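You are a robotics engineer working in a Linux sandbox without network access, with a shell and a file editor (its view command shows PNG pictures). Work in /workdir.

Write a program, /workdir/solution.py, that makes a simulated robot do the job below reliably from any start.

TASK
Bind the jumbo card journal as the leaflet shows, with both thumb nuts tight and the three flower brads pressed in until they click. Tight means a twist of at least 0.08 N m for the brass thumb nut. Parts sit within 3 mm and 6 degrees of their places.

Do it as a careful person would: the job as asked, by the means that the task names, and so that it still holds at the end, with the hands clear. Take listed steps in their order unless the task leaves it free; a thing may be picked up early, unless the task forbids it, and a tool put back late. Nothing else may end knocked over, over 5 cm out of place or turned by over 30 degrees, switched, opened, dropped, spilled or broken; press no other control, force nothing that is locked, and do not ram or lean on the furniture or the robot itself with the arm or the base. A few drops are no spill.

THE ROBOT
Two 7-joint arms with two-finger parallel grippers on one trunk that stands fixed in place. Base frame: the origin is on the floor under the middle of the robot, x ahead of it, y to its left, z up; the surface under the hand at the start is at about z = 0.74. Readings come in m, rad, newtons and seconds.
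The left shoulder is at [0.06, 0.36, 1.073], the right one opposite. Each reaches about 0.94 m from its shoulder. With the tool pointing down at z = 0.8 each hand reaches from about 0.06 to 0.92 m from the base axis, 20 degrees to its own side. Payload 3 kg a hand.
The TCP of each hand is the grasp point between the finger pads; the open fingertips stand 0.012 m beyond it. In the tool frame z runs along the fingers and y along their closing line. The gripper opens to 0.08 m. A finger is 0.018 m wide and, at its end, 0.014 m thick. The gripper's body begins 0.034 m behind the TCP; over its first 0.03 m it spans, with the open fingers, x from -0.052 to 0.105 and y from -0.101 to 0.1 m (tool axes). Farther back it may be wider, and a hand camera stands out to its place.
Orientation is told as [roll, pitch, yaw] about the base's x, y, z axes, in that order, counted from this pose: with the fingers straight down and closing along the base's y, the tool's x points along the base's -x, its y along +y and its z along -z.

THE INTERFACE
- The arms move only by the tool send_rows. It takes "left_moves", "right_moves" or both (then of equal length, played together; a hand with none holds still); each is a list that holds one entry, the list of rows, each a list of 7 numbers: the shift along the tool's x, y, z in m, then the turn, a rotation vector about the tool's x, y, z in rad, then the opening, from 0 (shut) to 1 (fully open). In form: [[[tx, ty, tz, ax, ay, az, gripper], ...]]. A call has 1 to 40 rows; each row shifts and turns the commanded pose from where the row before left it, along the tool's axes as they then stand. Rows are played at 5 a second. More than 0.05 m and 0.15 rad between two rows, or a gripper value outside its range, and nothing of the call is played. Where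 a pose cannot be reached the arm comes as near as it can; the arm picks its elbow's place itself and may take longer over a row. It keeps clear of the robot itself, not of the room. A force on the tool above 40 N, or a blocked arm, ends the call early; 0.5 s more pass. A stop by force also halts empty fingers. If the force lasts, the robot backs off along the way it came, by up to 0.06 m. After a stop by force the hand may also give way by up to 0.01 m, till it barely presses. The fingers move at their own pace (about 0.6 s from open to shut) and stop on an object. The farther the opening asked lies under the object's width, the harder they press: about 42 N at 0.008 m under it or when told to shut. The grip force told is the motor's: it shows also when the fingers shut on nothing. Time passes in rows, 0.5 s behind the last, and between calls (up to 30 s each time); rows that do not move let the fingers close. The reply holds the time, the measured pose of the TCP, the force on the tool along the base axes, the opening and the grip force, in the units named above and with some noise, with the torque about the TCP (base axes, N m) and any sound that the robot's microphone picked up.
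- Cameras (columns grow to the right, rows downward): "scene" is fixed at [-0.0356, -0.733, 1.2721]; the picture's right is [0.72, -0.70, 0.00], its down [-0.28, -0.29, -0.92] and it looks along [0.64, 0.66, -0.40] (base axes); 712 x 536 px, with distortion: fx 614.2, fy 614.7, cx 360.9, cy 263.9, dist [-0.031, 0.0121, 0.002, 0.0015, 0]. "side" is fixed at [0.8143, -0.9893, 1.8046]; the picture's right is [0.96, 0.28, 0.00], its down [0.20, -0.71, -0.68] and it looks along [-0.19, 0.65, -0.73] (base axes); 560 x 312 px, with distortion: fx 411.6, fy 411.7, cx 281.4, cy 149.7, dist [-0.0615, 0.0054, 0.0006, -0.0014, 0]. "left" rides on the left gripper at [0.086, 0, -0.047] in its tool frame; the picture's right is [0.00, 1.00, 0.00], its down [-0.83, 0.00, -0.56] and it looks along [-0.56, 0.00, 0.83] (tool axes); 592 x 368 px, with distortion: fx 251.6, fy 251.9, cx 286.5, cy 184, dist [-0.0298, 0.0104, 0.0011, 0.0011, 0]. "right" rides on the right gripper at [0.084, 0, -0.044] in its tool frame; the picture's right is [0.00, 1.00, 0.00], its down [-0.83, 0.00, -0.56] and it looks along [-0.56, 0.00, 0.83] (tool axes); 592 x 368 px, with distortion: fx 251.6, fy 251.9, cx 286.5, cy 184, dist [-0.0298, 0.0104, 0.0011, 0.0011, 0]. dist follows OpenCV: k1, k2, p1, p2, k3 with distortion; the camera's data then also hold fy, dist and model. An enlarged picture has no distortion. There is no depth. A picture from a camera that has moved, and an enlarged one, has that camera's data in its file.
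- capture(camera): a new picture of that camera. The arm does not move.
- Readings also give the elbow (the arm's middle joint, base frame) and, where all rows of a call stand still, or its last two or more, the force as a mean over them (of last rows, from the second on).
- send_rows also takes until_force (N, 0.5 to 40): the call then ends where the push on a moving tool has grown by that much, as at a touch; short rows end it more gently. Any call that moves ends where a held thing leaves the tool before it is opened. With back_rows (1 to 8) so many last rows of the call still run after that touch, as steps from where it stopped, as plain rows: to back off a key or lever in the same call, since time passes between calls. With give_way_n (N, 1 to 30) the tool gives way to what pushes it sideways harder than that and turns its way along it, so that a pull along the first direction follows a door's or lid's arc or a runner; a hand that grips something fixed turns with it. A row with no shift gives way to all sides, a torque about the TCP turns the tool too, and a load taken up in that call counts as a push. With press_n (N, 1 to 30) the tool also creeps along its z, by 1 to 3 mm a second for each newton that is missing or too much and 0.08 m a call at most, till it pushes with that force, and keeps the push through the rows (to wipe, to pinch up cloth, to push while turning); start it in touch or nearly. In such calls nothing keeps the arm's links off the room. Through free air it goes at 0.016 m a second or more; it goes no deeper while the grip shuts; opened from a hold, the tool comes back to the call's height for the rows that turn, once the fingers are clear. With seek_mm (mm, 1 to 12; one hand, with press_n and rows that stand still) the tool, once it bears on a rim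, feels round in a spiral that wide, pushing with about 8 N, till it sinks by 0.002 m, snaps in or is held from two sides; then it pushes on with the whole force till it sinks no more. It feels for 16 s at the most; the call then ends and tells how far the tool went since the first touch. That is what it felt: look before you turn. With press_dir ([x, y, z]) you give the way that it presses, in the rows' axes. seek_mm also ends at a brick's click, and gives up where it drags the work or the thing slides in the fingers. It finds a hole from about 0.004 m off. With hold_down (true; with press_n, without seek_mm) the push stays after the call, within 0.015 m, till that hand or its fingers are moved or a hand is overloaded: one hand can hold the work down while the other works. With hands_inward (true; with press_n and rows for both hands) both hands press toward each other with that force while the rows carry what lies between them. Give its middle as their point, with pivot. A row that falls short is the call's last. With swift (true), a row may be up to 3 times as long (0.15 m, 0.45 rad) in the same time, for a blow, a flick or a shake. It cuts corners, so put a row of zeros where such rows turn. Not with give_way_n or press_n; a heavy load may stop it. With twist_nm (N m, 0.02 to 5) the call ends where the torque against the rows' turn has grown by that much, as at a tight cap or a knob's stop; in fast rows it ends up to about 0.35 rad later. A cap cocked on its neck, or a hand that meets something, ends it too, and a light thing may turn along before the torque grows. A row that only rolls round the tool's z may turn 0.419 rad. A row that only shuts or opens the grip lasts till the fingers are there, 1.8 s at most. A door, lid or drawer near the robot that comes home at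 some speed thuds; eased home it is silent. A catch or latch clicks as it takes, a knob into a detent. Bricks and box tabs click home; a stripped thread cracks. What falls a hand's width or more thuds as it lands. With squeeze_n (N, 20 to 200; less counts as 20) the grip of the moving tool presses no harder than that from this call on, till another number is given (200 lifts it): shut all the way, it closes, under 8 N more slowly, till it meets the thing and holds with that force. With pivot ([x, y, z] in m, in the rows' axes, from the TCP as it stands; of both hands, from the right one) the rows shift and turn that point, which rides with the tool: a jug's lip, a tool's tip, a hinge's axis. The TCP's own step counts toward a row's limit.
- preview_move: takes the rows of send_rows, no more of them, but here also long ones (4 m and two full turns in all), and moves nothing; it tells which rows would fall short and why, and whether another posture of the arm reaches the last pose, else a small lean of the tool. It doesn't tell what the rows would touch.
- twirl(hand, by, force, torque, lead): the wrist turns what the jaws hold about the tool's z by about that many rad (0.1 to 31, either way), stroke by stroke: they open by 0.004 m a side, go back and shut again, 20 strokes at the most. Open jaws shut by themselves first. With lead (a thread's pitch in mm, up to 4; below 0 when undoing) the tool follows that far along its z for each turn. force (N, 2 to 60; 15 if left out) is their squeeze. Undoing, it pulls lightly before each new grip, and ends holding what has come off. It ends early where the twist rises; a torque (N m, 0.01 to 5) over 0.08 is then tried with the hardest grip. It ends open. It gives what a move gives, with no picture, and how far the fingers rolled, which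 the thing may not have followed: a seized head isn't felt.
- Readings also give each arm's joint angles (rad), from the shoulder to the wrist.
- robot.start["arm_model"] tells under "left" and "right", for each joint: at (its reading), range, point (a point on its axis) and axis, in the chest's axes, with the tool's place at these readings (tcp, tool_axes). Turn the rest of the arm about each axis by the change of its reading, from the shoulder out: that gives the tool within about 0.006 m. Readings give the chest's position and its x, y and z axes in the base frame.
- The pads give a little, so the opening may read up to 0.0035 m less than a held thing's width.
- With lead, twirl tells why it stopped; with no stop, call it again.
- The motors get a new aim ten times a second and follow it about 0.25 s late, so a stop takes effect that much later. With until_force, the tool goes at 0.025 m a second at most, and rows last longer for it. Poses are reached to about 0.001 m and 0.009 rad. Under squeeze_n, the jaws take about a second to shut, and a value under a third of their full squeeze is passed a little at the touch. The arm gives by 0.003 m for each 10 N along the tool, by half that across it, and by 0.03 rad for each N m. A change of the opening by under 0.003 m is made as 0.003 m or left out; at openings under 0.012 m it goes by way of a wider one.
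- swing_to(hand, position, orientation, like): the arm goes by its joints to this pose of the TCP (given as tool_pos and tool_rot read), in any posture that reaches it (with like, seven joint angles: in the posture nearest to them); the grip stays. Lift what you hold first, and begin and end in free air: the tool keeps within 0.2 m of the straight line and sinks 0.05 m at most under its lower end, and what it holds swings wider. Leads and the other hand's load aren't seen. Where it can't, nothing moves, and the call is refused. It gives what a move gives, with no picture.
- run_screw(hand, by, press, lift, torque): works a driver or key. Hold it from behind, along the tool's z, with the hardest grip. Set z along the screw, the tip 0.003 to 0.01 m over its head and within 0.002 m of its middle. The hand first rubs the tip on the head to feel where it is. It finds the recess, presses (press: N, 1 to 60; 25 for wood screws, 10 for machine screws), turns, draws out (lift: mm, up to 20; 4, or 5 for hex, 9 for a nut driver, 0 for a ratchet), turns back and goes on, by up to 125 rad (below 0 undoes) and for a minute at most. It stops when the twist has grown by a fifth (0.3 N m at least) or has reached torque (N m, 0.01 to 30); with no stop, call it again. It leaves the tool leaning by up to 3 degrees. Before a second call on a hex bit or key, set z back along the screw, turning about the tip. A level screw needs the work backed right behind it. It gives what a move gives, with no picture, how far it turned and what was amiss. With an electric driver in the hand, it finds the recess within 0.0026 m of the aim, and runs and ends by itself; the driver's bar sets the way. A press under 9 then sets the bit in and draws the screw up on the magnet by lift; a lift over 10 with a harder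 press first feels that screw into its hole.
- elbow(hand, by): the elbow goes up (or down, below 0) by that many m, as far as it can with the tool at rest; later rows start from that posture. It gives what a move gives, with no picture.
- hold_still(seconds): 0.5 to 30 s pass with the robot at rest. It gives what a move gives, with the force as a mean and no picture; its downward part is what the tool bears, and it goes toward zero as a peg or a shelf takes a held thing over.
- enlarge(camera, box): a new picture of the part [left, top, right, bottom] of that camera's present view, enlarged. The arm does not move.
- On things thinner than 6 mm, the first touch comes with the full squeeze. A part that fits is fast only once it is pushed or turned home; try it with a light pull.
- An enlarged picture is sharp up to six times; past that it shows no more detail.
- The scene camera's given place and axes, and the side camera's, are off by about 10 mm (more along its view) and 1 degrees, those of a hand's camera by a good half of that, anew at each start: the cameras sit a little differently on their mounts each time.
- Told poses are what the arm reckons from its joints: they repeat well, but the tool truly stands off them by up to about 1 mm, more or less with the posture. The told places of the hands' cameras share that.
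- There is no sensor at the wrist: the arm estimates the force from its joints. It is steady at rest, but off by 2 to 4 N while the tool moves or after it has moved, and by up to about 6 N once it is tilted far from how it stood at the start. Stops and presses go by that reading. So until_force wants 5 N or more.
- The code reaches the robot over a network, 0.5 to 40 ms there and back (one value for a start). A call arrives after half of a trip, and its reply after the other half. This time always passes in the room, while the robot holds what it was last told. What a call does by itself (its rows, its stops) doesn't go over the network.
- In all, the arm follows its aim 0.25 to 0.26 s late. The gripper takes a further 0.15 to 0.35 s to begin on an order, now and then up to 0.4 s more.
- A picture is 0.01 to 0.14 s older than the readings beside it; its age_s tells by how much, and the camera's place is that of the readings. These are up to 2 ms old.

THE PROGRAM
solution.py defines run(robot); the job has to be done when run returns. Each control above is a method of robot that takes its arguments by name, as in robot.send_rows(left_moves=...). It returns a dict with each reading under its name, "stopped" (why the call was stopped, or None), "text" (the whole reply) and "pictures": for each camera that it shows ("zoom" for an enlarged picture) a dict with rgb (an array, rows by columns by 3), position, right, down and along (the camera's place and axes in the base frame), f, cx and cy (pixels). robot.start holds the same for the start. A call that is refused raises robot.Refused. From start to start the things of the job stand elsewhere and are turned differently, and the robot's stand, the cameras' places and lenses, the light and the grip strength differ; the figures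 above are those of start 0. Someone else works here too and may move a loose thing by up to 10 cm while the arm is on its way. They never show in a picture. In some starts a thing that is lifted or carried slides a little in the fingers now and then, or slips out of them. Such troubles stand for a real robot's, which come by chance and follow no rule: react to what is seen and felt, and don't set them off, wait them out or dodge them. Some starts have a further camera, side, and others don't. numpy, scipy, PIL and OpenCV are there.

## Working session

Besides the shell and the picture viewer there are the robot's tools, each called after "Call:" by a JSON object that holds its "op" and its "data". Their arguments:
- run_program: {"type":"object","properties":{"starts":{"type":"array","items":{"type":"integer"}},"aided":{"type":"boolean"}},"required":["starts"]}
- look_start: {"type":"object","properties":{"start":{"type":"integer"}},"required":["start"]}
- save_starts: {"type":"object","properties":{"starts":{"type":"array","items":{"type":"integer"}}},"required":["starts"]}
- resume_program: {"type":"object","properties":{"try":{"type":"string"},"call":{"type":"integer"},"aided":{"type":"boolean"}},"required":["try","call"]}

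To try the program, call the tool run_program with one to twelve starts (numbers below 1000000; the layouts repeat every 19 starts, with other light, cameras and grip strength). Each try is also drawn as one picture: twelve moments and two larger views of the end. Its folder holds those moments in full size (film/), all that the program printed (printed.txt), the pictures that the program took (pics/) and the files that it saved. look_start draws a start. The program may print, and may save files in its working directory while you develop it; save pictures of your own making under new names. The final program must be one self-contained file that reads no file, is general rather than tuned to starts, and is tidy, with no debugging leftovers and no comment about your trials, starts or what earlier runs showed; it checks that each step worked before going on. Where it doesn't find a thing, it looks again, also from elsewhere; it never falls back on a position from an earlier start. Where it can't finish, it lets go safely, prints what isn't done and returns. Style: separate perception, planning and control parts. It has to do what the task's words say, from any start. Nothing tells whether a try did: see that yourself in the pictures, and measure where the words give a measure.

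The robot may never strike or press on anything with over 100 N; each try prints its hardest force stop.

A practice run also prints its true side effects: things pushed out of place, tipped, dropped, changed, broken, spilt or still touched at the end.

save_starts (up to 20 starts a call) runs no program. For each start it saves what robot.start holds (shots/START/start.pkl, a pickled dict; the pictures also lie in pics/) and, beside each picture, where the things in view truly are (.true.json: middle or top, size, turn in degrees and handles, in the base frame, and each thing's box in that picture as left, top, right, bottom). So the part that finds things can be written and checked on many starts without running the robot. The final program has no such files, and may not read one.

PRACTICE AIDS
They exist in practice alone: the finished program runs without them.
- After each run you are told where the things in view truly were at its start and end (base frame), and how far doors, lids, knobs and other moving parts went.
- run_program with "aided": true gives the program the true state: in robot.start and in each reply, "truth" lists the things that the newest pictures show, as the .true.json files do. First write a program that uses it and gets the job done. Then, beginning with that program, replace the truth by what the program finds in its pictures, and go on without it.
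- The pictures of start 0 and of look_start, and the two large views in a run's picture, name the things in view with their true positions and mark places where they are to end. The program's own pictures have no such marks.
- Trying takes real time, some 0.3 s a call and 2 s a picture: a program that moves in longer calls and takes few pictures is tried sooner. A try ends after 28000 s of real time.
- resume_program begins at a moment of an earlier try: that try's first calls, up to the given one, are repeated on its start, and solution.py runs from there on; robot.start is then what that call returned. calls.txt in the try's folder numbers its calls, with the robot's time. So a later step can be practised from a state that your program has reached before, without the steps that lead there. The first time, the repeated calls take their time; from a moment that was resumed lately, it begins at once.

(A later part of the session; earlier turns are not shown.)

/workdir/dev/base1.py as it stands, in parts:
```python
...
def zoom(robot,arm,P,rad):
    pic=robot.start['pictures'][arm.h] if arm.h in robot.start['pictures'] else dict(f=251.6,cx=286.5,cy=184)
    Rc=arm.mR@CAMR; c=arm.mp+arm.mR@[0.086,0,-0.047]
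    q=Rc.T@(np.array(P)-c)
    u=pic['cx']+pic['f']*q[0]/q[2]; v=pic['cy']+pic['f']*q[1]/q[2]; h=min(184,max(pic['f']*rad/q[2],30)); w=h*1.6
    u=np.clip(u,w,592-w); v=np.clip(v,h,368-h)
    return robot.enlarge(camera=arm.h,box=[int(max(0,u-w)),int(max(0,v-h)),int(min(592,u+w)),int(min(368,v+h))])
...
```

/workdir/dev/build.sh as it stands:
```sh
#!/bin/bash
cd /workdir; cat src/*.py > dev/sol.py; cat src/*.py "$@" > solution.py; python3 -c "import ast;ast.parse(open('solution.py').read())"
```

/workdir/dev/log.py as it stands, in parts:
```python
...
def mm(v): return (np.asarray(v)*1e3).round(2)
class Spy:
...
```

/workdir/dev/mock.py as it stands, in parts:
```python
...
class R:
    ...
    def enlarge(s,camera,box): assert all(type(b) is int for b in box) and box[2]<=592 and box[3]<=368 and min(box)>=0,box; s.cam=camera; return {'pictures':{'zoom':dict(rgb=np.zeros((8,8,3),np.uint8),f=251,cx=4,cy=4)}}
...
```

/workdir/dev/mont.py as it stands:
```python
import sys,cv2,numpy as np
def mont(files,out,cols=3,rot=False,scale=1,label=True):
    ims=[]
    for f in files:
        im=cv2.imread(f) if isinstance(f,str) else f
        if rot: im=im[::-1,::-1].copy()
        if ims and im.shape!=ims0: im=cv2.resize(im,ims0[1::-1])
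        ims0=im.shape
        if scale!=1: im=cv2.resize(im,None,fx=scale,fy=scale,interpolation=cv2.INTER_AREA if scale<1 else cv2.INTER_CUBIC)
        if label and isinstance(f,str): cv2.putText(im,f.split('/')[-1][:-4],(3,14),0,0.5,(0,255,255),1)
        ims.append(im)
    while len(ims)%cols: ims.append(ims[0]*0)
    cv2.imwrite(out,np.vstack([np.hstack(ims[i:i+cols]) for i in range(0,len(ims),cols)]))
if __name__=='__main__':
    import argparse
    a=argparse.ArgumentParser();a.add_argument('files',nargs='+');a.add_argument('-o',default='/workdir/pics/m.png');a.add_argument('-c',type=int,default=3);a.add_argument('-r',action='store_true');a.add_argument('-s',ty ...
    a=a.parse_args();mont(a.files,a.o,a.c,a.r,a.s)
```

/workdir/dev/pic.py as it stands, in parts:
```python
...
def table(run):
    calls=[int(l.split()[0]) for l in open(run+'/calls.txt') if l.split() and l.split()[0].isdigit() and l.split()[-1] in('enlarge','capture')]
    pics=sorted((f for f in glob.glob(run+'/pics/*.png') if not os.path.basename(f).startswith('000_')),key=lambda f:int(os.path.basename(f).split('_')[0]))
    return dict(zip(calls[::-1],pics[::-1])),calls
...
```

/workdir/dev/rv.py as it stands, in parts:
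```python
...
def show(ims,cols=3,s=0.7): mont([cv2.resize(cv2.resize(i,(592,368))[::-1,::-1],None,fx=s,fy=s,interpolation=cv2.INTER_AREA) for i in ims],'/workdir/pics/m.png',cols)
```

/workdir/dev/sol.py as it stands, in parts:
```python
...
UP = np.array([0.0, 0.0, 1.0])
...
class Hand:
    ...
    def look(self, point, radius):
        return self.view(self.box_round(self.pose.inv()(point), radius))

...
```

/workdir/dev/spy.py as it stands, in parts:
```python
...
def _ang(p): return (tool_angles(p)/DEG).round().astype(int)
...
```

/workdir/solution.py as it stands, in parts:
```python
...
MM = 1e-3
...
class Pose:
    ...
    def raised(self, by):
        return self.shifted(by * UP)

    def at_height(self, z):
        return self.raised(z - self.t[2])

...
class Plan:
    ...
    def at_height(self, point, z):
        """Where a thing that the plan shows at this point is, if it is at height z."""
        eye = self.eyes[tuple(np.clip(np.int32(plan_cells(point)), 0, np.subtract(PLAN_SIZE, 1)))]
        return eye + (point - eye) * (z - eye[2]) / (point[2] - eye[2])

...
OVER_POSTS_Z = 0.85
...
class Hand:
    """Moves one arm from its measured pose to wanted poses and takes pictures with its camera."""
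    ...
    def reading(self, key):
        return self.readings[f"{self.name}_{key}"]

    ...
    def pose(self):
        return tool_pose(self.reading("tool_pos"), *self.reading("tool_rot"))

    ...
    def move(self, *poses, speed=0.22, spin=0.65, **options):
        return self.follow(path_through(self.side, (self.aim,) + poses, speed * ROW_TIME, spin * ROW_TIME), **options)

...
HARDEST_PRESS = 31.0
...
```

View /workdir/pics/m.png

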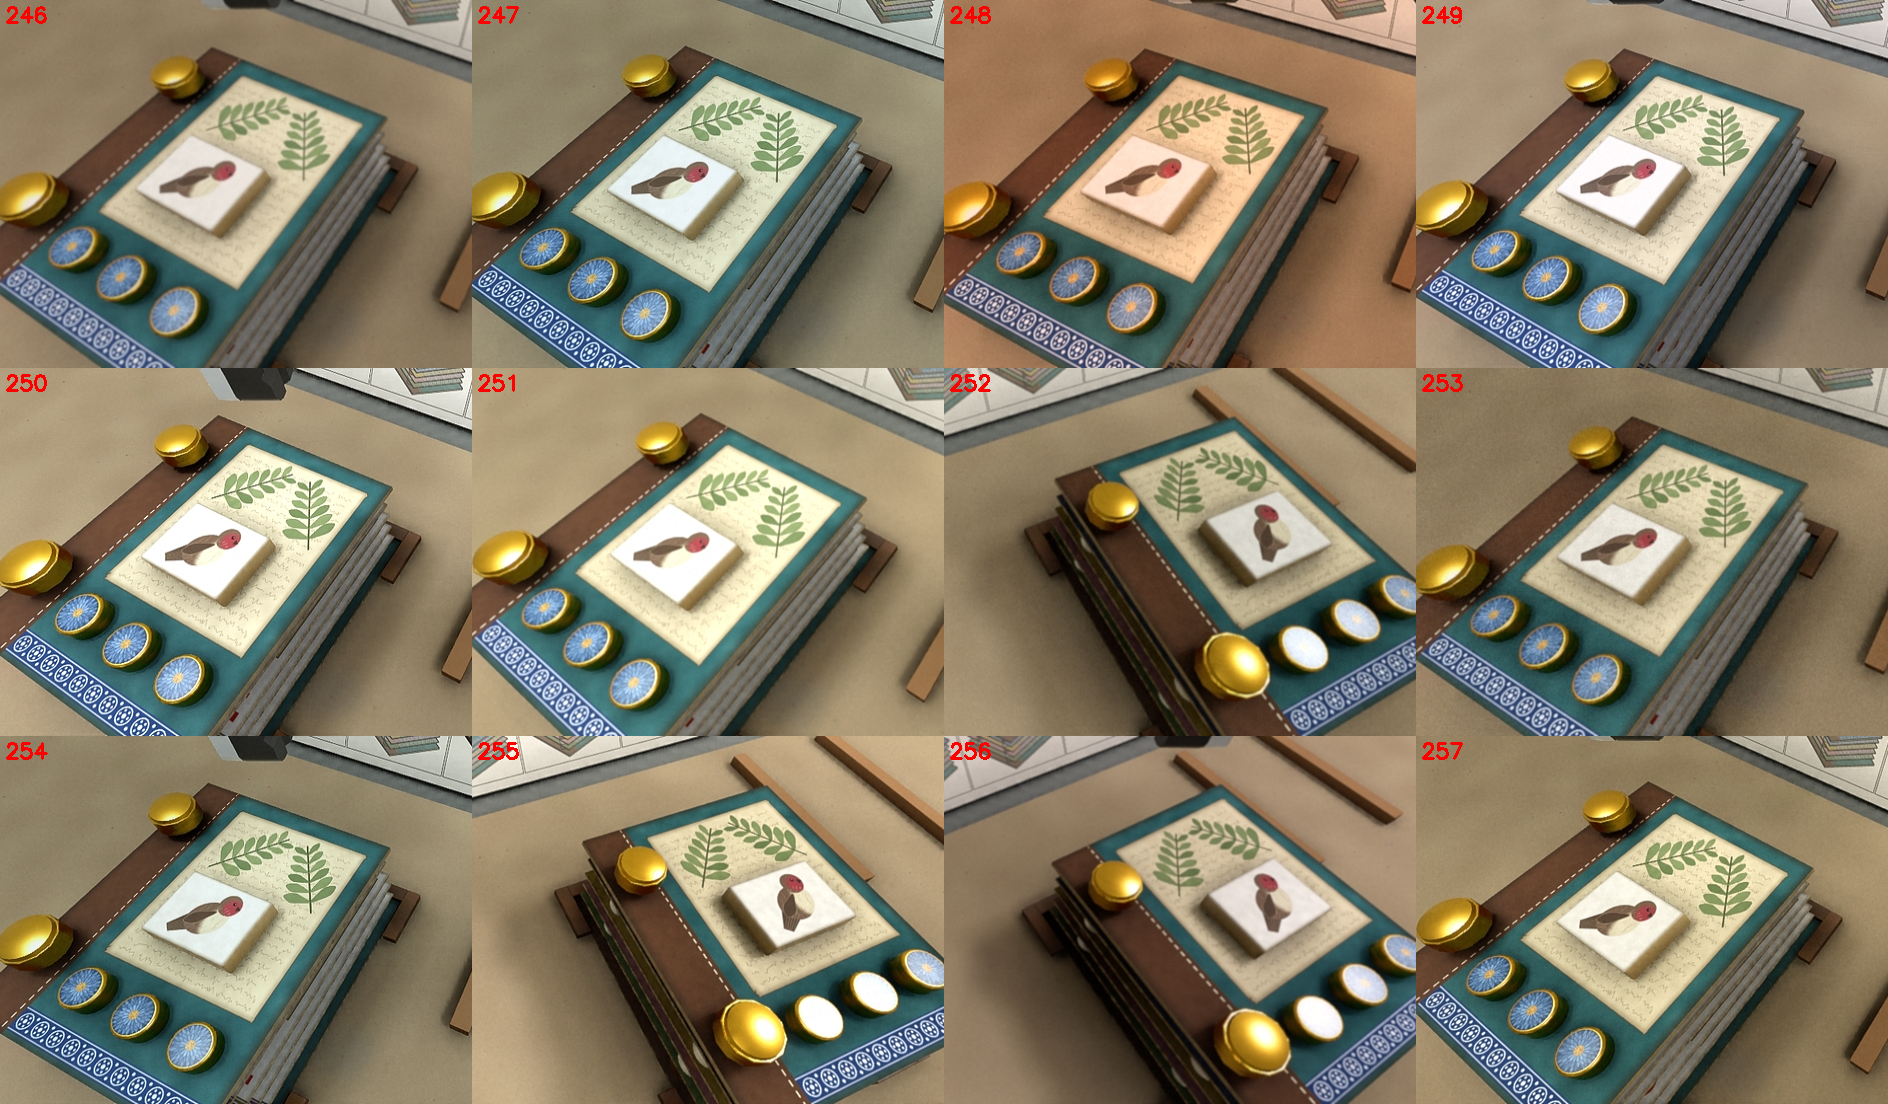

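```bash
cd /workdir; ls runs/027_start256/pics | sed -E 's/^[0-9]+_//' | sort | uniq -c; cat dev/pic.py | head -20; awk '{k=substr($4,1,1); printf "%s%s:%.1f ", (NR%10==0?"\n"$1" ":""), k, $2-t; t=$2}' runs/027_start256/calls.txt | tail -n +24 | cut -c1-90 | tail -100
```

```text
      2 left.json
      2 left.png
      2 right.json
      2 right.png
      1 scene.json
      1 scene.png
      1 side.json
      1 side.png
    394 zoom.json
    394 zoom.png
"""usage: pic.py RUNDIR call [call ...] [-c cols] [-s scale]: montage of the pictures taken at those calls -> pics/m.png"""
import sys,glob,argparse,cv2,os
sys.path.insert(0,'/workdir/dev'); from mont import mont
def table(run):
    calls=[int(l.split()[0]) for l in open(run+'/calls.txt') if l.split() and l.split()[0].isdigit() and l.split()[-1] in('enlarge','capture')]
    pics=sorted((f for f in glob.glob(run+'/pics/*.png') if not os.path.basename(f).startswith('000_')),key=lambda f:int(os.path.basename(f).split('_')[0]))
    return dict(zip(calls[::-1],pics[::-1])),calls
if __name__=='__main__':
    a=argparse.ArgumentParser();a.add_argument('run');a.add_argument('calls',nargs='+');a.add_argument('-c',type=int,default=3);a.add_argument('-s',type=float,default=0.75);a.add_argument('-b',type=int,default=0)
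    a=a.parse_args(); run=glob.glob('/workdir/runs/'+a.run)[0]; T,calls=table(run); ims=[]; want=[]
    for c in a.calls:
        if '-' in c: lo,hi=map(int,c.split('-')); want+=[k for k in calls if lo+a.b<=k<=hi+a.b]
        else: want.append(int(c)+a.b)
    for c in want:
        im=cv2.resize(cv2.imread(T[c])[::-1,::-1],(592,368)); im=cv2.resize(im,None,fx=a.s,fy=a.s,interpolation=cv2.INTER_AREA); cv2.putText(im,str(c-a.b),(3,14),0,0.5,(0,255,255),1); ims.append(im)
    mont(ims,'/workdir/pics/m.png',a.c)
230 e:0.0 s:1.7 s:0.7 s:0.7 e:0.0 s:1.5 s:0.8 s:0.7 e:0.0 s:5.1 
240 s:0.7 e:0.0 s:1.8 s:0.7 s:0.7 e:0.0 s:1.5 s:0.7 s:0.7 e:0.0 
250 s:4.8 s:0.7 e:0.0 s:1.6 s:0.7 e:0.0 s:1.5 s:0.7 s:0.7 e:0.0 
260 s:5.6 s:0.7 e:0.0 s:1.5 s:0.7 s:0.7 e:0.0 s:1.8 s:0.7 e:0.0 
270 s:5.4 s:0.7 s:0.7 e:0.0 s:1.7 s:0.7 e:0.0 s:1.7 s:0.7 s:0.7 
280 e:0.0 s:5.8 s:0.7 e:0.0 s:1.7 s:0.7 e:0.0 s:1.5 s:0.7 e:0.0 
290 s:5.4 s:0.7 e:0.0 s:1.7 s:0.7 s:0.7 e:0.0 s:1.7 s:0.7 e:0.0 
300 s:6.6 s:0.7 s:2.2 s:0.7 s:0.7 e:0.0 e:0.0 e:0.1 e:0.0 e:0.0 
310 e:0.0 s:2.2 s:0.7 e:0.0 e:0.1 e:0.0 e:0.0 e:0.0 e:0.0 s:1.7 
320 s:0.7 e:0.0 e:0.0 e:0.1 e:0.0 e:0.0 e:0.0 s:1.7 s:0.7 s:0.7 
330 e:0.0 e:0.0 e:0.0 e:0.0 e:0.0 e:0.1 s:5.6 s:0.7 s:2.4 s:0.7 
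340 s:0.7 e:0.0 s:1.7 s:0.7 e:0.0 s:1.6 s:0.7 s:0.7 e:0.0 s:8.2 
350 s:0.7 e:0.0 s:1.4 s:0.7 e:0.0 s:1.3 s:0.7 s:0.7 e:0.0 s:3.6 
360 s:0.7 e:0.0 s:2.3 s:1.5 s:1.5 s:3.5 s:0.7 e:0.0 s:1.6 e:0.0 
370 s:4.9 e:0.0 s:1.7 s:1.1 s:1.5 e:0.0 s:8.2 s:0.7 s:0.7 s:3.4 
380 s:0.8 e:0.0 s:1.3 s:0.7 e:0.0 s:1.3 s:0.7 e:0.0 s:2.4 s:0.7 
390 s:0.7 e:0.0 s:2.3 s:1.5 s:1.5 s:2.3 s:0.7 e:0.0 s:1.4 e:0.0 
400 s:4.9 e:0.0 s:1.8 s:1.3 s:1.5 e:0.0 s:27.2 s:0.7 e:0.0 s:1.9 
410 s:0.7 e:0.0 s:1.7 s:0.7 e:0.0 s:3.3 s:0.7 s:0.7 e:0.0 e:0.0 
420 s:1.3 s:0.7 e:0.0 e:0.0 s:1.5 s:0.7 e:0.0 e:0.1 s:2.4 s:0.7 
430 s:0.7 e:0.0 s:2.1 s:1.8 s:1.5 s:1.9 s:0.7 s:0.7 e:0.0 e:0.0 
440 e:0.1 s:1.3 e:0.0 e:0.0 e:0.0 s:9.7 e:0.0 e:0.0 e:0.0 s:2.8 
450 s:1.3 s:1.7 e:0.0 s:4.4 s:0.7 s:0.7 e:0.0 s:1.3 s:0.7 e:0.0 
460 s:1.3 s:0.7 e:0.0 s:5.0 s:0.7 s:0.7 e:0.0 s:2.4 s:1.5 s:1.5 
470 s:4.9 s:0.7 e:0.0 s:1.6 e:0.0 s:4.9 e:0.0 s:3.5 s:1.3 s:1.5 
480 e:0.0 s:3.0 s:0.7 e:0.0 s:1.3 s:0.7 e:0.0 s:1.3 s:0.7 e:0.0 
490 s:2.8 s:0.7 s:0.7 e:0.0 s:2.3 s:1.5 s:1.5 s:2.8 s:0.7 e:0.0 
500 s:1.3 e:0.0 s:4.9 e:0.0 s:1.8 s:1.2 s:1.5 e:0.0 s:2.9 s:0.7 
510 e:0.0 s:1.9 s:0.7 s:0.7 e:0.0 s:1.7 s:0.7 e:0.0 s:3.6 s:0.7 
520 e:0.0 e:0.0 s:1.3 s:0.7 e:0.0 e:0.0 s:1.6 s:0.7 s:0.7 e:0.0 
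530 e:0.0 s:7.0 s:0.7 e:0.0 s:2.1 s:1.5 s:1.5 s:6.8 s:0.7 e:0.0 
540 e:0.0 e:0.0 s:6.3 e:0.0 e:0.1 e:0.0 s:10.0 e:0.0 e:0.0 e:0.0 
550 s:7.6 s:1.5 s:1.7 e:0.0 s:5.2 s:0.7 e:0.0 s:1.3 s:0.7 e:0.0 
560 s:1.3 s:0.7 e:0.0 s:2.4 s:0.7 e:0.0 s:2.3 s:1.5 s:1.5 s:2.3 
570 s:0.7 e:0.0 s:1.4 e:0.0 s:4.9 e:0.0 s:1.7 s:1.3 s:1.5 e:0.0 
580 s:3.0 s:0.7 e:0.0 s:1.3 s:0.7 e:0.0 s:1.3 s:0.7 e:0.0 s:2.8 
590 s:0.7 e:0.0 s:2.3 s:1.5 s:1.5 s:2.7 s:0.7 e:0.0 s:1.4 e:0.0 
600 s:4.9 e:0.0 s:1.7 s:1.1 s:1.5 e:0.0 s:2.8 s:0.7 s:0.7 e:0.0 
610 s:2.0 s:0.7 s:0.7 e:0.0 s:1.7 s:0.7 e:0.0 s:3.6 s:0.7 s:0.7 
620 e:0.0 e:0.0 s:1.3 s:0.7 e:0.0 e:0.0 s:1.5 s:0.7 e:0.0 e:0.0 
630 s:3.3 s:0.7 e:0.0 s:2.1 s:1.5 s:1.5 s:3.8 s:0.7 s:0.7 e:0.0 
640 e:0.0 e:0.0 s:1.3 e:0.0 e:0.0 e:0.0 s:5.2 e:0.0 e:0.0 e:0.0 
650 s:6.4 s:1.3 s:1.5 e:0.0 s:4.6 s:0.7 s:4.0 s:0.7 e:0.0 s:1.4 
660 s:0.7 e:0.0 s:1.5 s:0.7 e:0.0 s:3.4 s:0.7 e:0.0 s:2.3 s:1.5 
670 s:1.5 s:3.1 s:0.7 e:0.0 s:1.6 e:0.0 s:5.1 e:0.0 s:1.5 s:1.1 
680 s:1.5 e:0.0 s:4.4 s:0.7 s:4.0 s:0.7 e:0.0 s:2.3 s:1.5 s:1.5 
690 e:0.0 s:4.1 s:0.8 s:0.7 s:2.1 s:1.5 s:1.9 s:2.4 s:0.6 s:0.8 
700 e:0.0 s:1.7 s:0.7 e:0.0 s:1.7 s:0.7 s:0.7 e:0.0 s:2.7 s:0.7 
710 s:0.7 e:0.0 s:1.4 s:0.7 e:0.0 s:1.5 s:0.7 e:0.0 s:2.3 s:0.7 
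720 s:0.7 e:0.0 s:2.4 s:1.5 s:1.5 s:2.3 s:0.7 e:0.0 s:1.5 e:0.0 
730 s:5.1 e:0.0 s:1.6 s:1.0 s:1.5 e:0.0 s:2.3 s:0.7 e:0.0 s:1.9 
740 s:0.7 e:0.0 s:1.7 s:0.7 e:0.0 s:3.2 s:0.7 s:0.7 e:0.0 e:0.0 
750 s:1.4 s:0.7 e:0.0 e:0.1 s:1.5 s:0.7 e:0.0 e:0.0 s:3.0 s:0.7 
760 e:0.0 s:2.4 s:1.5 s:1.5 s:1.9 s:0.7 e:0.0 e:0.0 e:0.0 s:1.4 
770 e:0.0 e:0.0 e:0.0 s:4.9 e:0.0 e:0.0 e:0.0 s:1.3 s:1.1 s:1.5 
780 e:0.0 s:4.8 s:0.7 s:4.1 s:0.7 e:0.0 s:1.3 s:0.7 s:0.7 e:0.0 
790 s:1.6 s:0.6 e:0.1 s:2.9 s:0.8 s:0.6 e:0.0 s:2.4 s:1.5 s:1.5 
800 s:2.7 s:0.7 s:0.7 e:0.0 s:1.3 e:0.0 s:4.9 e:0.0 s:1.1 s:1.3 
810 s:1.5 e:0.0 s:1.6 s:0.7 e:0.0 s:1.3 s:0.7 e:0.0 s:1.3 s:0.7 
820 e:0.0 s:5.3 s:0.7 s:0.7 e:0.0 s:2.3 s:1.5 s:1.5 s:4.9 s:0.7 
830 s:0.7 e:0.0 s:1.4 e:0.0 s:4.9 s:5.7 e:0.0 s:1.0 s:1.3 s:1.5 
840 e:0.0 s:2.6 s:0.7 e:0.0 s:1.9 s:0.7 s:0.7 e:0.0 s:1.5 s:0.7 
850 e:0.0 s:1.8 s:0.7 e:0.0 e:0.1 s:1.3 s:0.7 e:0.0 e:0.0 s:1.3 
860 s:0.7 s:0.7 e:0.0 e:0.0 s:3.5 s:0.7 e:0.0 s:2.2 s:1.5 s:1.5 
870 s:2.9 s:0.7 e:0.0 e:0.0 e:0.0 s:1.3 e:0.0 e:0.1 e:0.0 s:4.9 
880 e:0.0 e:0.0 e:0.0 s:0.8 s:1.1 s:1.3 e:0.0 s:2.3 s:0.7 s:0.7 
890 e:0.0 s:1.3 s:0.8 e:0.0 s:1.5 s:0.7 e:0.0 s:3.7 s:0.7 e:0.0 
900 s:2.1 s:1.3 s:1.5 s:3.1 s:0.7 s:0.7 e:0.0 s:1.6 e:0.0 s:4.1 
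910 s:0.7 s:1.3 s:1.3 e:0.0 s:5.7 s:0.7 s:0.7 e:0.0 s:1.8 s:6.5 
920 s:6.7 s:6.9 s:6.5 s:6.1 s:0.7 s:0.7 e:0.0 s:0.7 s:6.9 s:6.5 
930 s:0.7 s:0.7 e:0.0 s:0.8 s:6.5 s:0.7 s:0.7 e:0.0 s:2.9 t:16.8 
940 s:1.2 e:0.0 s:3.2 s:0.7 e:0.0 s:1.3 s:0.7 e:0.0 s:1.3 s:0.7 
950 e:0.0 s:4.2 s:0.7 s:0.7 e:0.0 s:2.2 s:1.5 s:1.5 s:3.7 s:0.7 
960 s:0.7 e:0.0 s:1.3 e:0.0 s:4.2 s:0.7 s:1.3 s:1.3 e:0.0 s:5.3 
970 s:0.7 s:0.7 e:0.0 s:1.8 s:6.3 s:6.8 s:6.5 s:6.3 s:6.5 s:0.7 
980 s:0.7 e:0.0 s:0.8 s:6.7 s:6.3 s:0.7 s:0.7 e:0.0 s:0.7 s:6.9 
990 s:0.7 e:0.0 s:2.9 t:17.0 s:1.2 e:0.0 s:4.8 s:0.7 s:3.3 s:0.7 
1000 s:0.7 e:0.0 s:1.3 s:0.7 e:0.0 s:1.6 s:0.7 e:0.0 s:2.5 s:0.7 
1010 s:0.7 e:0.0 s:1.6 s:2.7 s:0.7 e:0.0 s:1.8 s:0.6 e:0.0 s:1.7 
1020 s:0.7 e:0.0 s:11.3 s:0.7 s:3.8 s:0.7 e:0.0 s:1.3 s:0.7 e:0.0 
1030 s:1.5 s:0.7 e:0.0 s:3.4 s:0.7 e:0.0 s:2.3 s:1.5 s:1.5 s:3.4 
1040 s:0.6 e:0.0 s:3.5 e:0.0 s:6.0 e:0.0 s:2.7 s:1.8 s:1.3 e:0.0 
1050 s:1.6 s:0.7 s:2.1 s:0.7 s:1.0 s:1.5 s:1.7 s:0.7 e:0.0 s:1.3 
1060 s:0.7 e:0.0 s:1.6 s:0.6 e:0.0 s:2.0 s:0.7 e:0.0 s:1.5 s:2.0 
1070 s:0.7 e:0.0 s:1.7 s:0.7 s:0.7 e:0.0 s:1.5 s:0.7 e:0.0 s:4.5 
1080 s:0.7 e:0.0 s:1.4 s:0.7 e:0.0 s:1.5 s:0.7 s:0.7 e:0.0 s:2.3 
1090 s:0.7 s:0.7 e:0.0 s:2.1 s:1.5 s:1.5 s:2.4 s:0.7 e:0.0 s:1.5 
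1100 e:0.0 s:4.1 e:0.0 s:0.8 s:1.3 s:1.3 e:0.0 s:1.2 s:0.7 s:2.1 
1110 s:1.5 s:2.9 s:0.7 s:0.7 e:0.0 s:2.1 s:1.5 s:1.5 e:0.0 s:4.3 
1120 s:0.7 s:0.7 s:2.1 s:1.7 s:1.9 s:2.6 s:0.7 e:0.0 s:1.7 s:0.7 
1130 e:0.0 s:1.7 s:0.7 e:0.0 s:5.8 s:0.7 s:3.5 s:0.7 e:0.0 s:1.3 
1140 s:0.7 e:0.0 s:1.5 s:0.7 e:0.0 s:3.4 s:0.7 e:0.0 s:2.1 s:1.7 
1150 s:1.5 s:2.5 s:0.7 e:0.0 s:1.5 e:0.0 s:4.2 e:0.0 s:0.7 s:1.3 
1160 s:1.3 e:0.0 s:1.2 s:0.7 s:2.1 s:1.5 s:2.4 s:0.7 e:0.0 s:2.1 
1170 s:0.7 e:0.0 s:1.5 s:0.7 e:0.0 s:2.6 s:0.7 s:2.1 s:1.5 s:0.7 
1180 s:1.3 s:1.5 s:1.8 s:0.7 e:0.0 s:2.0 s:0.7 s:0.6 e:0.0 s:1.6 
1190 s:0.7 e:0.0 s:4.0 s:0.7 
```

```bash
cd /workdir; cat > dev/t_press.py <<'EOF'


def run(robot):
    _R[0]=r=Spy(robot); st=dict(robot.start)
    print({k:v for k,v in st.items() if 'stop' in k})
    hands=[Hand(r,n,st) for n in('left','right')]; h=min(hands,key=lambda h:h.pose.t[2]); h.opening=0.0
    print(h.name,h.pose.t,_ang(h.pose),h.gap,h.reading('joint angles'))
    tool=h.pose.raised(-0.01); idle=h.push
    for depth in np.arange(6,32,2.5)*MM:
        rep=h.move(tool.raised(-depth),speed=0.015,until_force=HARDEST_PRESS)
        print(round(depth*1e3,1),mm(h.pose.t-tool.t),h.reading('contact_force'),rep.get('heard'),rep['stopped'],rep['time_s'])
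        if h.clicks or h.push-idle>HARDEST_PRESS-3: break
    h.move(tool.at_height(OVER_POSTS_Z),speed=0.06)
EOF
dev/build.sh dev/log.py dev/spy.py dev/t_press.py
```

```text
(no output)
```

Call:
{"op": "resume_program", "data": {"try": "027_start256", "call": 1052, "aided": true}}

```text
start 256: the program ran to its end; ended at 1283 s after 4 calls; force stops 1, the hardest at 79 N; side effects: none; picture: runs/028_start256/film.png
truly, at the start (base frame, m): brown spacer bead middle [0.629, -0.094, 0.754], turned -76.0 degrees; brown spacer bead middle [0.56, 0.043, 0.754], turned 169.0 degrees; green fern page middle [0.593, 0.165, 0.755], turned -90.0 degrees; white spacer bead middle [0.759, 0.045, 0.754], turned 44.0 degrees; white spacer bead middle [0.384, -0.237, 0.744], turned -22.0 degrees; pink aster page middle [0.728, 0.327, 0.755], turned 83.0 degrees; brown spacer bead middle [0.691, -0.358, 0.748], turned -16.0 degrees; brown spacer bead middle [0.473, 0.047, 0.744], turned -50.0 degrees; yellow daisy page middle [0.569, 0.331, 0.755], turned -169.0 degrees; white spacer bead middle [0.623, -0.147, 0.754], turned 38.0 degrees; white spacer bead middle [0.502, 0.192, 0.747], turned -83.0 degrees; blue finch page middle [0.737, 0.165, 0.755], turned -90.0 degrees; brown spacer bead middle [0.571, -0.282, 0.754], turned -14.0 degrees; brown spacer bead middle [0.46, 0.008, 0.744], turned 54.0 degrees; front cover middle [0.737, -0.13, 0.764], turned -90.0 degrees; brass thumb nut middle [0.683, -0.238, 0.757], turned 33.0 degrees
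truly, at the end (base frame, m): brown spacer bead middle [0.701, 0.063, 0.778], turned -30.0 degrees; brown spacer bead middle [0.701, 0.062, 0.757], turned 131.0 degrees; green fern page middle [0.664, 0.021, 0.767], turned -91.0 degrees; white spacer bead middle [0.701, 0.062, 0.767], turned 171.0 degrees; white spacer bead middle [0.701, 0.062, 0.788], turned -50.0 degrees; pink aster page middle [0.664, 0.02, 0.777], turned -91.0 degrees; brown spacer bead middle [0.629, 0.063, 0.799], turned 112.0 degrees; brown spacer bead middle [0.629, 0.063, 0.757], turned -8.0 degrees; yellow daisy page middle [0.664, 0.02, 0.787], turned -91.0 degrees; white spacer bead middle [0.629, 0.064, 0.767], turned 97.0 degrees; white spacer bead middle [0.629, 0.063, 0.788], turned -68.0 degrees; blue finch page middle [0.664, 0.021, 0.798], turned -91.0 degrees; brown spacer bead middle [0.701, 0.062, 0.799], turned 4.0 degrees; brown spacer bead middle [0.629, 0.063, 0.778], turned 111.0 degrees; front cover middle [0.664, 0.021, 0.809], turned -90.0 degrees; brass thumb nut middle [0.701, 0.062, 0.814], turned 6.0 degrees
{'stopped': None}
right [0.6224 0.0344 0.8301] [ 0  0 45] 0.0 [-1.723, -1.145, 2.066, 1.569, 1.096, 1.122, -0.716]
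6.0 [-0.1  0.5  4.1] [0.0, -1.0, 3.6] snap stopped in row 5 (right hand): the force on the tool passed its limit at 79 N (the readings are from after the stop); the commanded pose is now the measured one 1281.5
```

```bash
cd /workdir; cat > dev/t_press.py <<'EOF'


def run(robot):
    _R[0]=r=Spy(robot); st=dict(robot.start)
    h=Hand(r,'right',st); h.opening=0.0
    tool=h.pose.raised(-0.01); p=tool.t-0.015*UP
    h.look(p,0.035); r.enlarge(camera='scene',box=[250,200,420,330])
    for depth in np.r_[-2:8:0.5]*MM:
        rep=h.move(tool.raised(-depth),speed=0.015,until_force=HARDEST_PRESS)
        print(round(depth*1e3,1),mm(h.pose.t-tool.t),h.reading('contact_force'),h.reading('wrist_torque'),rep.get('heard'),(rep['stopped'] or '')[:85])
        h.look(p,0.035)
        if h.clicks or rep['stopped']: break
    h.move(tool.at_height(OVER_POSTS_Z),speed=0.06); h.look(p,0.035)
EOF
dev/build.sh dev/log.py dev/spy.py dev/t_press.py; grep -h -A1 "  press" runs/0{19,23,26}_*/log.txt | grep press | awk '{print $NF}' | sort -n | awk '{a[NR]=$1} END{print NR,a[1],a[int(NR*.1)],a[int(NR*.5)],a[int(NR*.9)],a[NR]}'; grep -h "limit\|passed" runs/0*/log.txt | head; awk '/STEP 17/,/STEP 18/' runs/026_start238/log.txt | cut -c1-140
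```

```text
150 6.0 7.6 9.8 13.7 19.6
   # 1004 send_rows {'until_force': 11.0} t 1251.0 {'stopped': 'stopped in row 1 (left hand): the force on the tool passed its limit at 40 N (the readings are from after the stop); the commanded pose is now the measured one', 'stops so far': '1, the hardest at 40 N'}
   # 1062 send_rows {'squeeze_n': 35.0} {'stopped': 'stopped in row 1 (right hand): the force on the tool passed its limit at 40 N (the readings are from after the s
   # 827 send_rows {} {'stopped': 'stopped in row 10 (right hand): the force on the tool passed its limit at 68 N (the readings are from after the 
   # 893 send_rows {} {'stopped': 'stopped in row 20 (right hand): the force on the tool passed its limit at 56 N (the readings are from after the 
   # 3 send_rows {'until_force': 31.0} {'stopped': 'stopped in row 5 (right hand): the force on the tool passed its limit at 79 N (the readings are from after the s
STEP 17 brad @891 t1093 w47.9
 try [0.501, 0.051, 0.749] 0.7 L final [-1, 0, 0] [0, 0, -60] c0.4 @891 t1093 w48.0
  mark [-0.17, 0.94, -0.11] s1.00/84 @901
  below [-0.1, 0.09, 0.27] s1.00/76 @904
  shut 14.6 [-0.07, 0.08, 0.03]
  inhand [-0.52, 0.0, 7.48] d [-0.52, 0.0, -0.02] [-1.1, 0.1, 0.0] s0.96/57 @911
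  inhand [-0.34, -0.01, 7.38] d [0.18, -0.01, -0.1] [-0.0, 0.1, 0.0] s0.98/57 @913
  lower True [0.57, 0.44, 0.14] [-0.1, -0.6, 1.5] gap 14.6
  inhand [-0.21, -0.02, 7.29] d [0.13, -0.01, -0.08] [0.1, 0.0, 0.0] s0.95/57 @915
  lower True [0.57, 0.44, 0.24] [-0.2, -0.4, 1.5] gap 14.6
  seat [0.5, 0.5, -0.64] z 810.0 0.3 s0.99/77 @919
   # 922 send_rows {'until_force': 31.0} {'heard': 'snap'}
  press [0.44, -0.39, 5.16] 9.5
STEP 18 brad @923 t1132 w50.0
```

Call:
{"op": "resume_program", "data": {"try": "027_start256", "call": 1052, "aided": true}}

```text
start 256: the program ran to its end; ended at 1283 s after 7 calls; force stops 1, the hardest at 70 N; side effects: none; picture: runs/029_start256/film.png
truly, at the start (base frame, m): brown spacer bead middle [0.629, -0.094, 0.754], turned -76.0 degrees; brown spacer bead middle [0.56, 0.043, 0.754], turned 169.0 degrees; green fern page middle [0.593, 0.165, 0.755], turned -90.0 degrees; white spacer bead middle [0.759, 0.045, 0.754], turned 44.0 degrees; white spacer bead middle [0.384, -0.237, 0.744], turned -22.0 degrees; pink aster page middle [0.728, 0.327, 0.755], turned 83.0 degrees; brown spacer bead middle [0.691, -0.358, 0.748], turned -16.0 degrees; brown spacer bead middle [0.473, 0.047, 0.744], turned -50.0 degrees; yellow daisy page middle [0.569, 0.331, 0.755], turned -169.0 degrees; white spacer bead middle [0.623, -0.147, 0.754], turned 38.0 degrees; white spacer bead middle [0.502, 0.192, 0.747], turned -83.0 degrees; blue finch page middle [0.737, 0.165, 0.755], turned -90.0 degrees; brown spacer bead middle [0.571, -0.282, 0.754], turned -14.0 degrees; brown spacer bead middle [0.46, 0.008, 0.744], turned 54.0 degrees; front cover middle [0.737, -0.13, 0.764], turned -90.0 degrees; brass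 thumb nut middle [0.683, -0.238, 0.757], turned 33.0 degrees
truly, at the end (base frame, m): brown spacer bead middle [0.701, 0.063, 0.778], turned -30.0 degrees; brown spacer bead middle [0.701, 0.062, 0.757], turned 131.0 degrees; green fern page middle [0.664, 0.021, 0.767], turned -91.0 degrees; white spacer bead middle [0.701, 0.062, 0.767], turned 171.0 degrees; white spacer bead middle [0.701, 0.062, 0.788], turned -50.0 degrees; pink aster page middle [0.664, 0.02, 0.777], turned -91.0 degrees; brown spacer bead middle [0.629, 0.064, 0.799], turned 111.0 degrees; brown spacer bead middle [0.629, 0.063, 0.757], turned -8.0 degrees; yellow daisy page middle [0.664, 0.02, 0.787], turned -91.0 degrees; white spacer bead middle [0.629, 0.064, 0.767], turned 97.0 degrees; blue finch page middle [0.664, 0.021, 0.798], turned -91.0 degrees; brown spacer bead middle [0.701, 0.063, 0.799], turned 4.0 degrees; brown spacer bead middle [0.629, 0.063, 0.778], turned 112.0 degrees; front cover middle [0.665, 0.021, 0.809], turned -90.0 degrees; brass thumb nut middle [0.701, 0.062, 0.814], turned 6.0 degrees; brass thumb nut middle [0.629, 0.063, 0.814], turned 2.0 degrees
-2.0 [-0.6  0.4  4.2] [1.1, -0.9, 3.1] [-0.11, 0.11, 0.05] snap stopped in row 5 (right hand): the force on the tool passed its limit at 70 N (the re
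```

```bash
cd /workdir; cat runs/029_start256/calls.txt | tail -8; ls runs/029_start256/pics | tail; grep -l "passed its limit" runs/0*/log.txt; cat > /tmp/d.py <<'EOF'
from rv import *
T,_=table('/workdir/runs/027_start256')
fs=[T[1045],T[1047],T[1050]]+sorted(glob.glob('/workdir/runs/029_start256/pics/*zoom.png')) if 1045 in T else [T[k] for k in sorted(T) if 1043<=k<=1050]+sorted(glob.glob('/workdir/runs/029_start256/pics/*zoom.png'))
print(fs)
show([cv2.imread(f) for f in fs[-6:]],3,1.0)
EOF
dev/py /tmp/d.py
```

```text
1052 1280.0 s send_rows
1053 1280.0 s capture
1054 1280.0 s enlarge
1055 1280.0 s enlarge
1056 1281.5 s send_rows
1057 1281.5 s enlarge
1058 1283.0 s send_rows
1059 1283.0 s enlarge
1117_right.json
1117_right.png
1118_zoom.json
1118_zoom.png
1119_zoom.json
1119_zoom.png
1121_zoom.json
1121_zoom.png
1123_zoom.json
1123_zoom.png
runs/015_start26/log.txt
runs/016_start45/log.txt
runs/017_start50/log.txt
runs/017_start57/log.txt
runs/028_start256/log.txt
runs/029_start256/log.txtTraceback (most recent call last):
  File "/tmp/d.py", line 3, in <module>
    fs=[T[1045],T[1047],T[1050]]+sorted(glob.glob('/workdir/runs/029_start256/pics/*zoom.png')) if 1045 in T else [T[k] for k in sorted(T) if 1043<=k<=1050]+sorted(glob.glob('/workdir/runs/029_start256/pics/*zoom.png'))
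                ~^^^^^^
KeyError: 1047
```

View /workdir/pics/m.png

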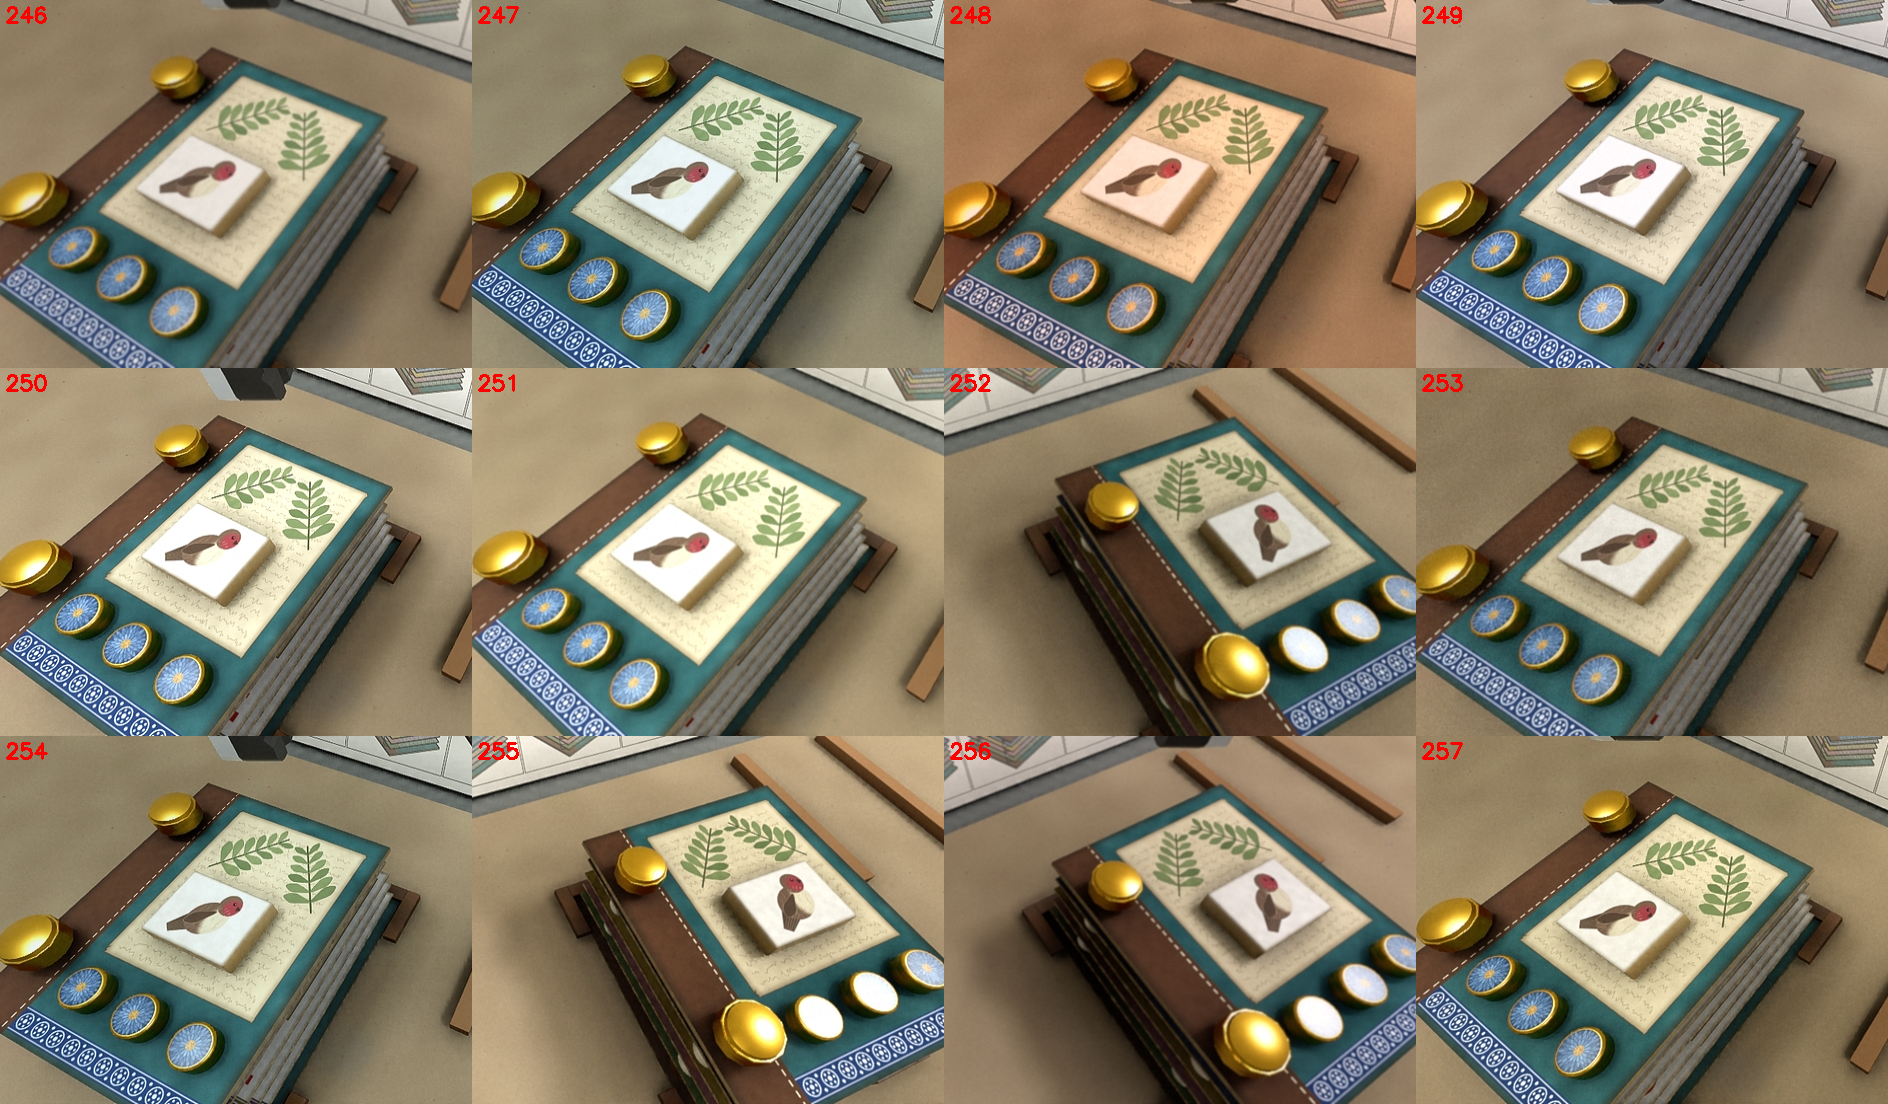

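```bash
cd /workdir; sed -n 1040,1057p runs/027_start256/calls.txt | paste -sd'|'; cat > /tmp/d.py <<'EOF'
from rv import *
T,_=table('/workdir/runs/027_start256'); Z=sorted(glob.glob('/workdir/runs/029_start256/pics/*zoom.png'))[-4:]
fs=[T[k] for k in sorted(T) if 1043<=k<=1050]+[Z[0],Z[2],Z[3]]
print(fs)
show([cv2.imread(f) for f in fs[-6:]],3,0.9)
EOF
dev/py /tmp/d.py && echo ok
```

```text
1040 1260.3 s send_rows|1041 1260.3 s enlarge|1042 1263.8 s send_rows|1043 1263.8 s enlarge|1044 1269.8 s send_rows|1045 1269.8 s enlarge|1046 1272.5 s send_rows|1047 1274.3 s send_rows|1048 1275.6 s send_rows|1049 1275.6 s enlarge|1050 1277.2 s send_rows|1051 1277.9 s send_rows|1052 1280.0 s send_rows|1053 1280.7 s send_rows|1054 1281.7 s send_rows|1055 1283.2 s send_rows|1056 1284.9 s send_rows|1057 1285.6 s send_rows
['/workdir/runs/027_start256/pics/1104_zoom.png', '/workdir/runs/027_start256/pics/1107_zoom.png', '/workdir/runs/027_start256/pics/1111_zoom.png', '/workdir/runs/029_start256/pics/1118_zoom.png', '/workdir/runs/029_start256/pics/1121_zoom.png', '/workdir/runs/029_start256/pics/1123_zoom.png']
ok
```

View /workdir/pics/m.png

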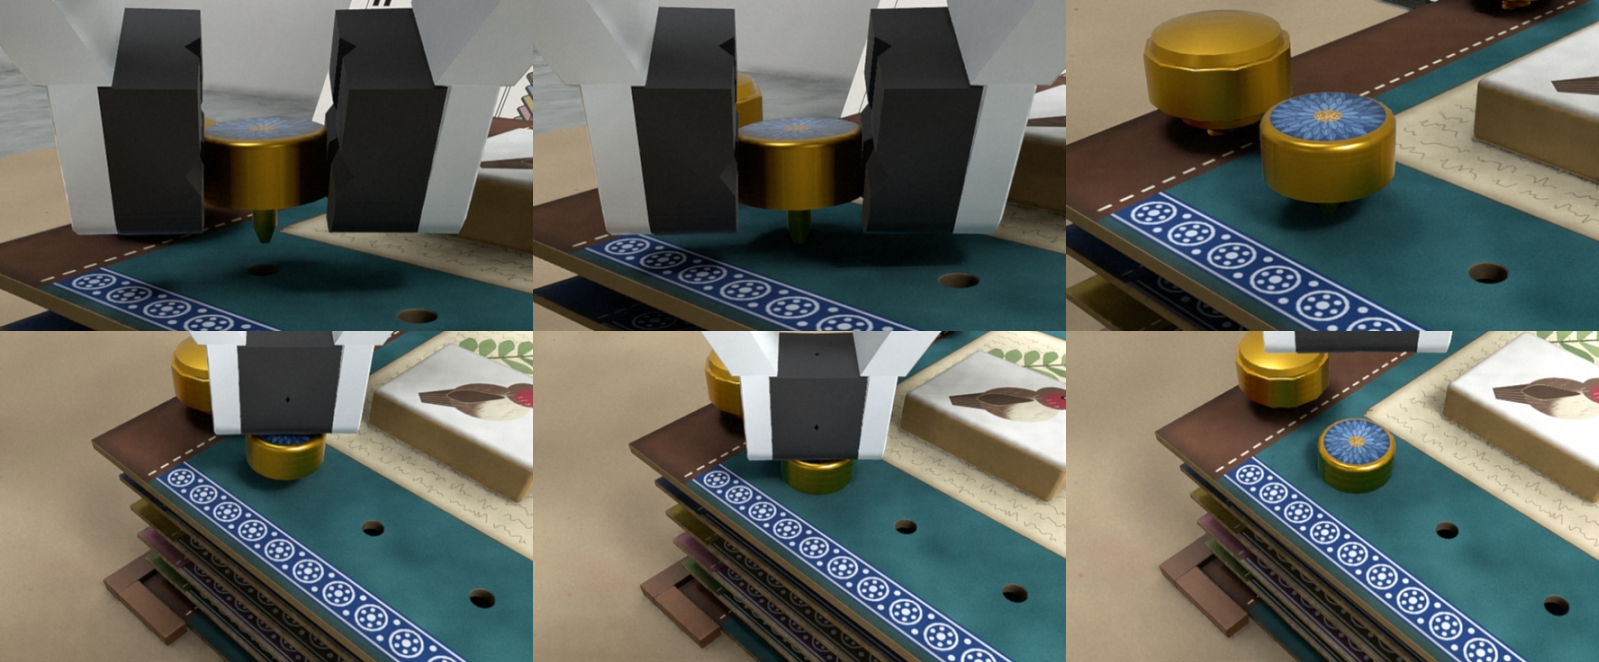

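Call:
{"op": "save_starts", "data": {"starts": [256]}}

```text
shots/256: start.pkl, pics/000_scene.true.json, pics/000_right.true.json, pics/000_left.true.json, pics/000_side.true.json
```

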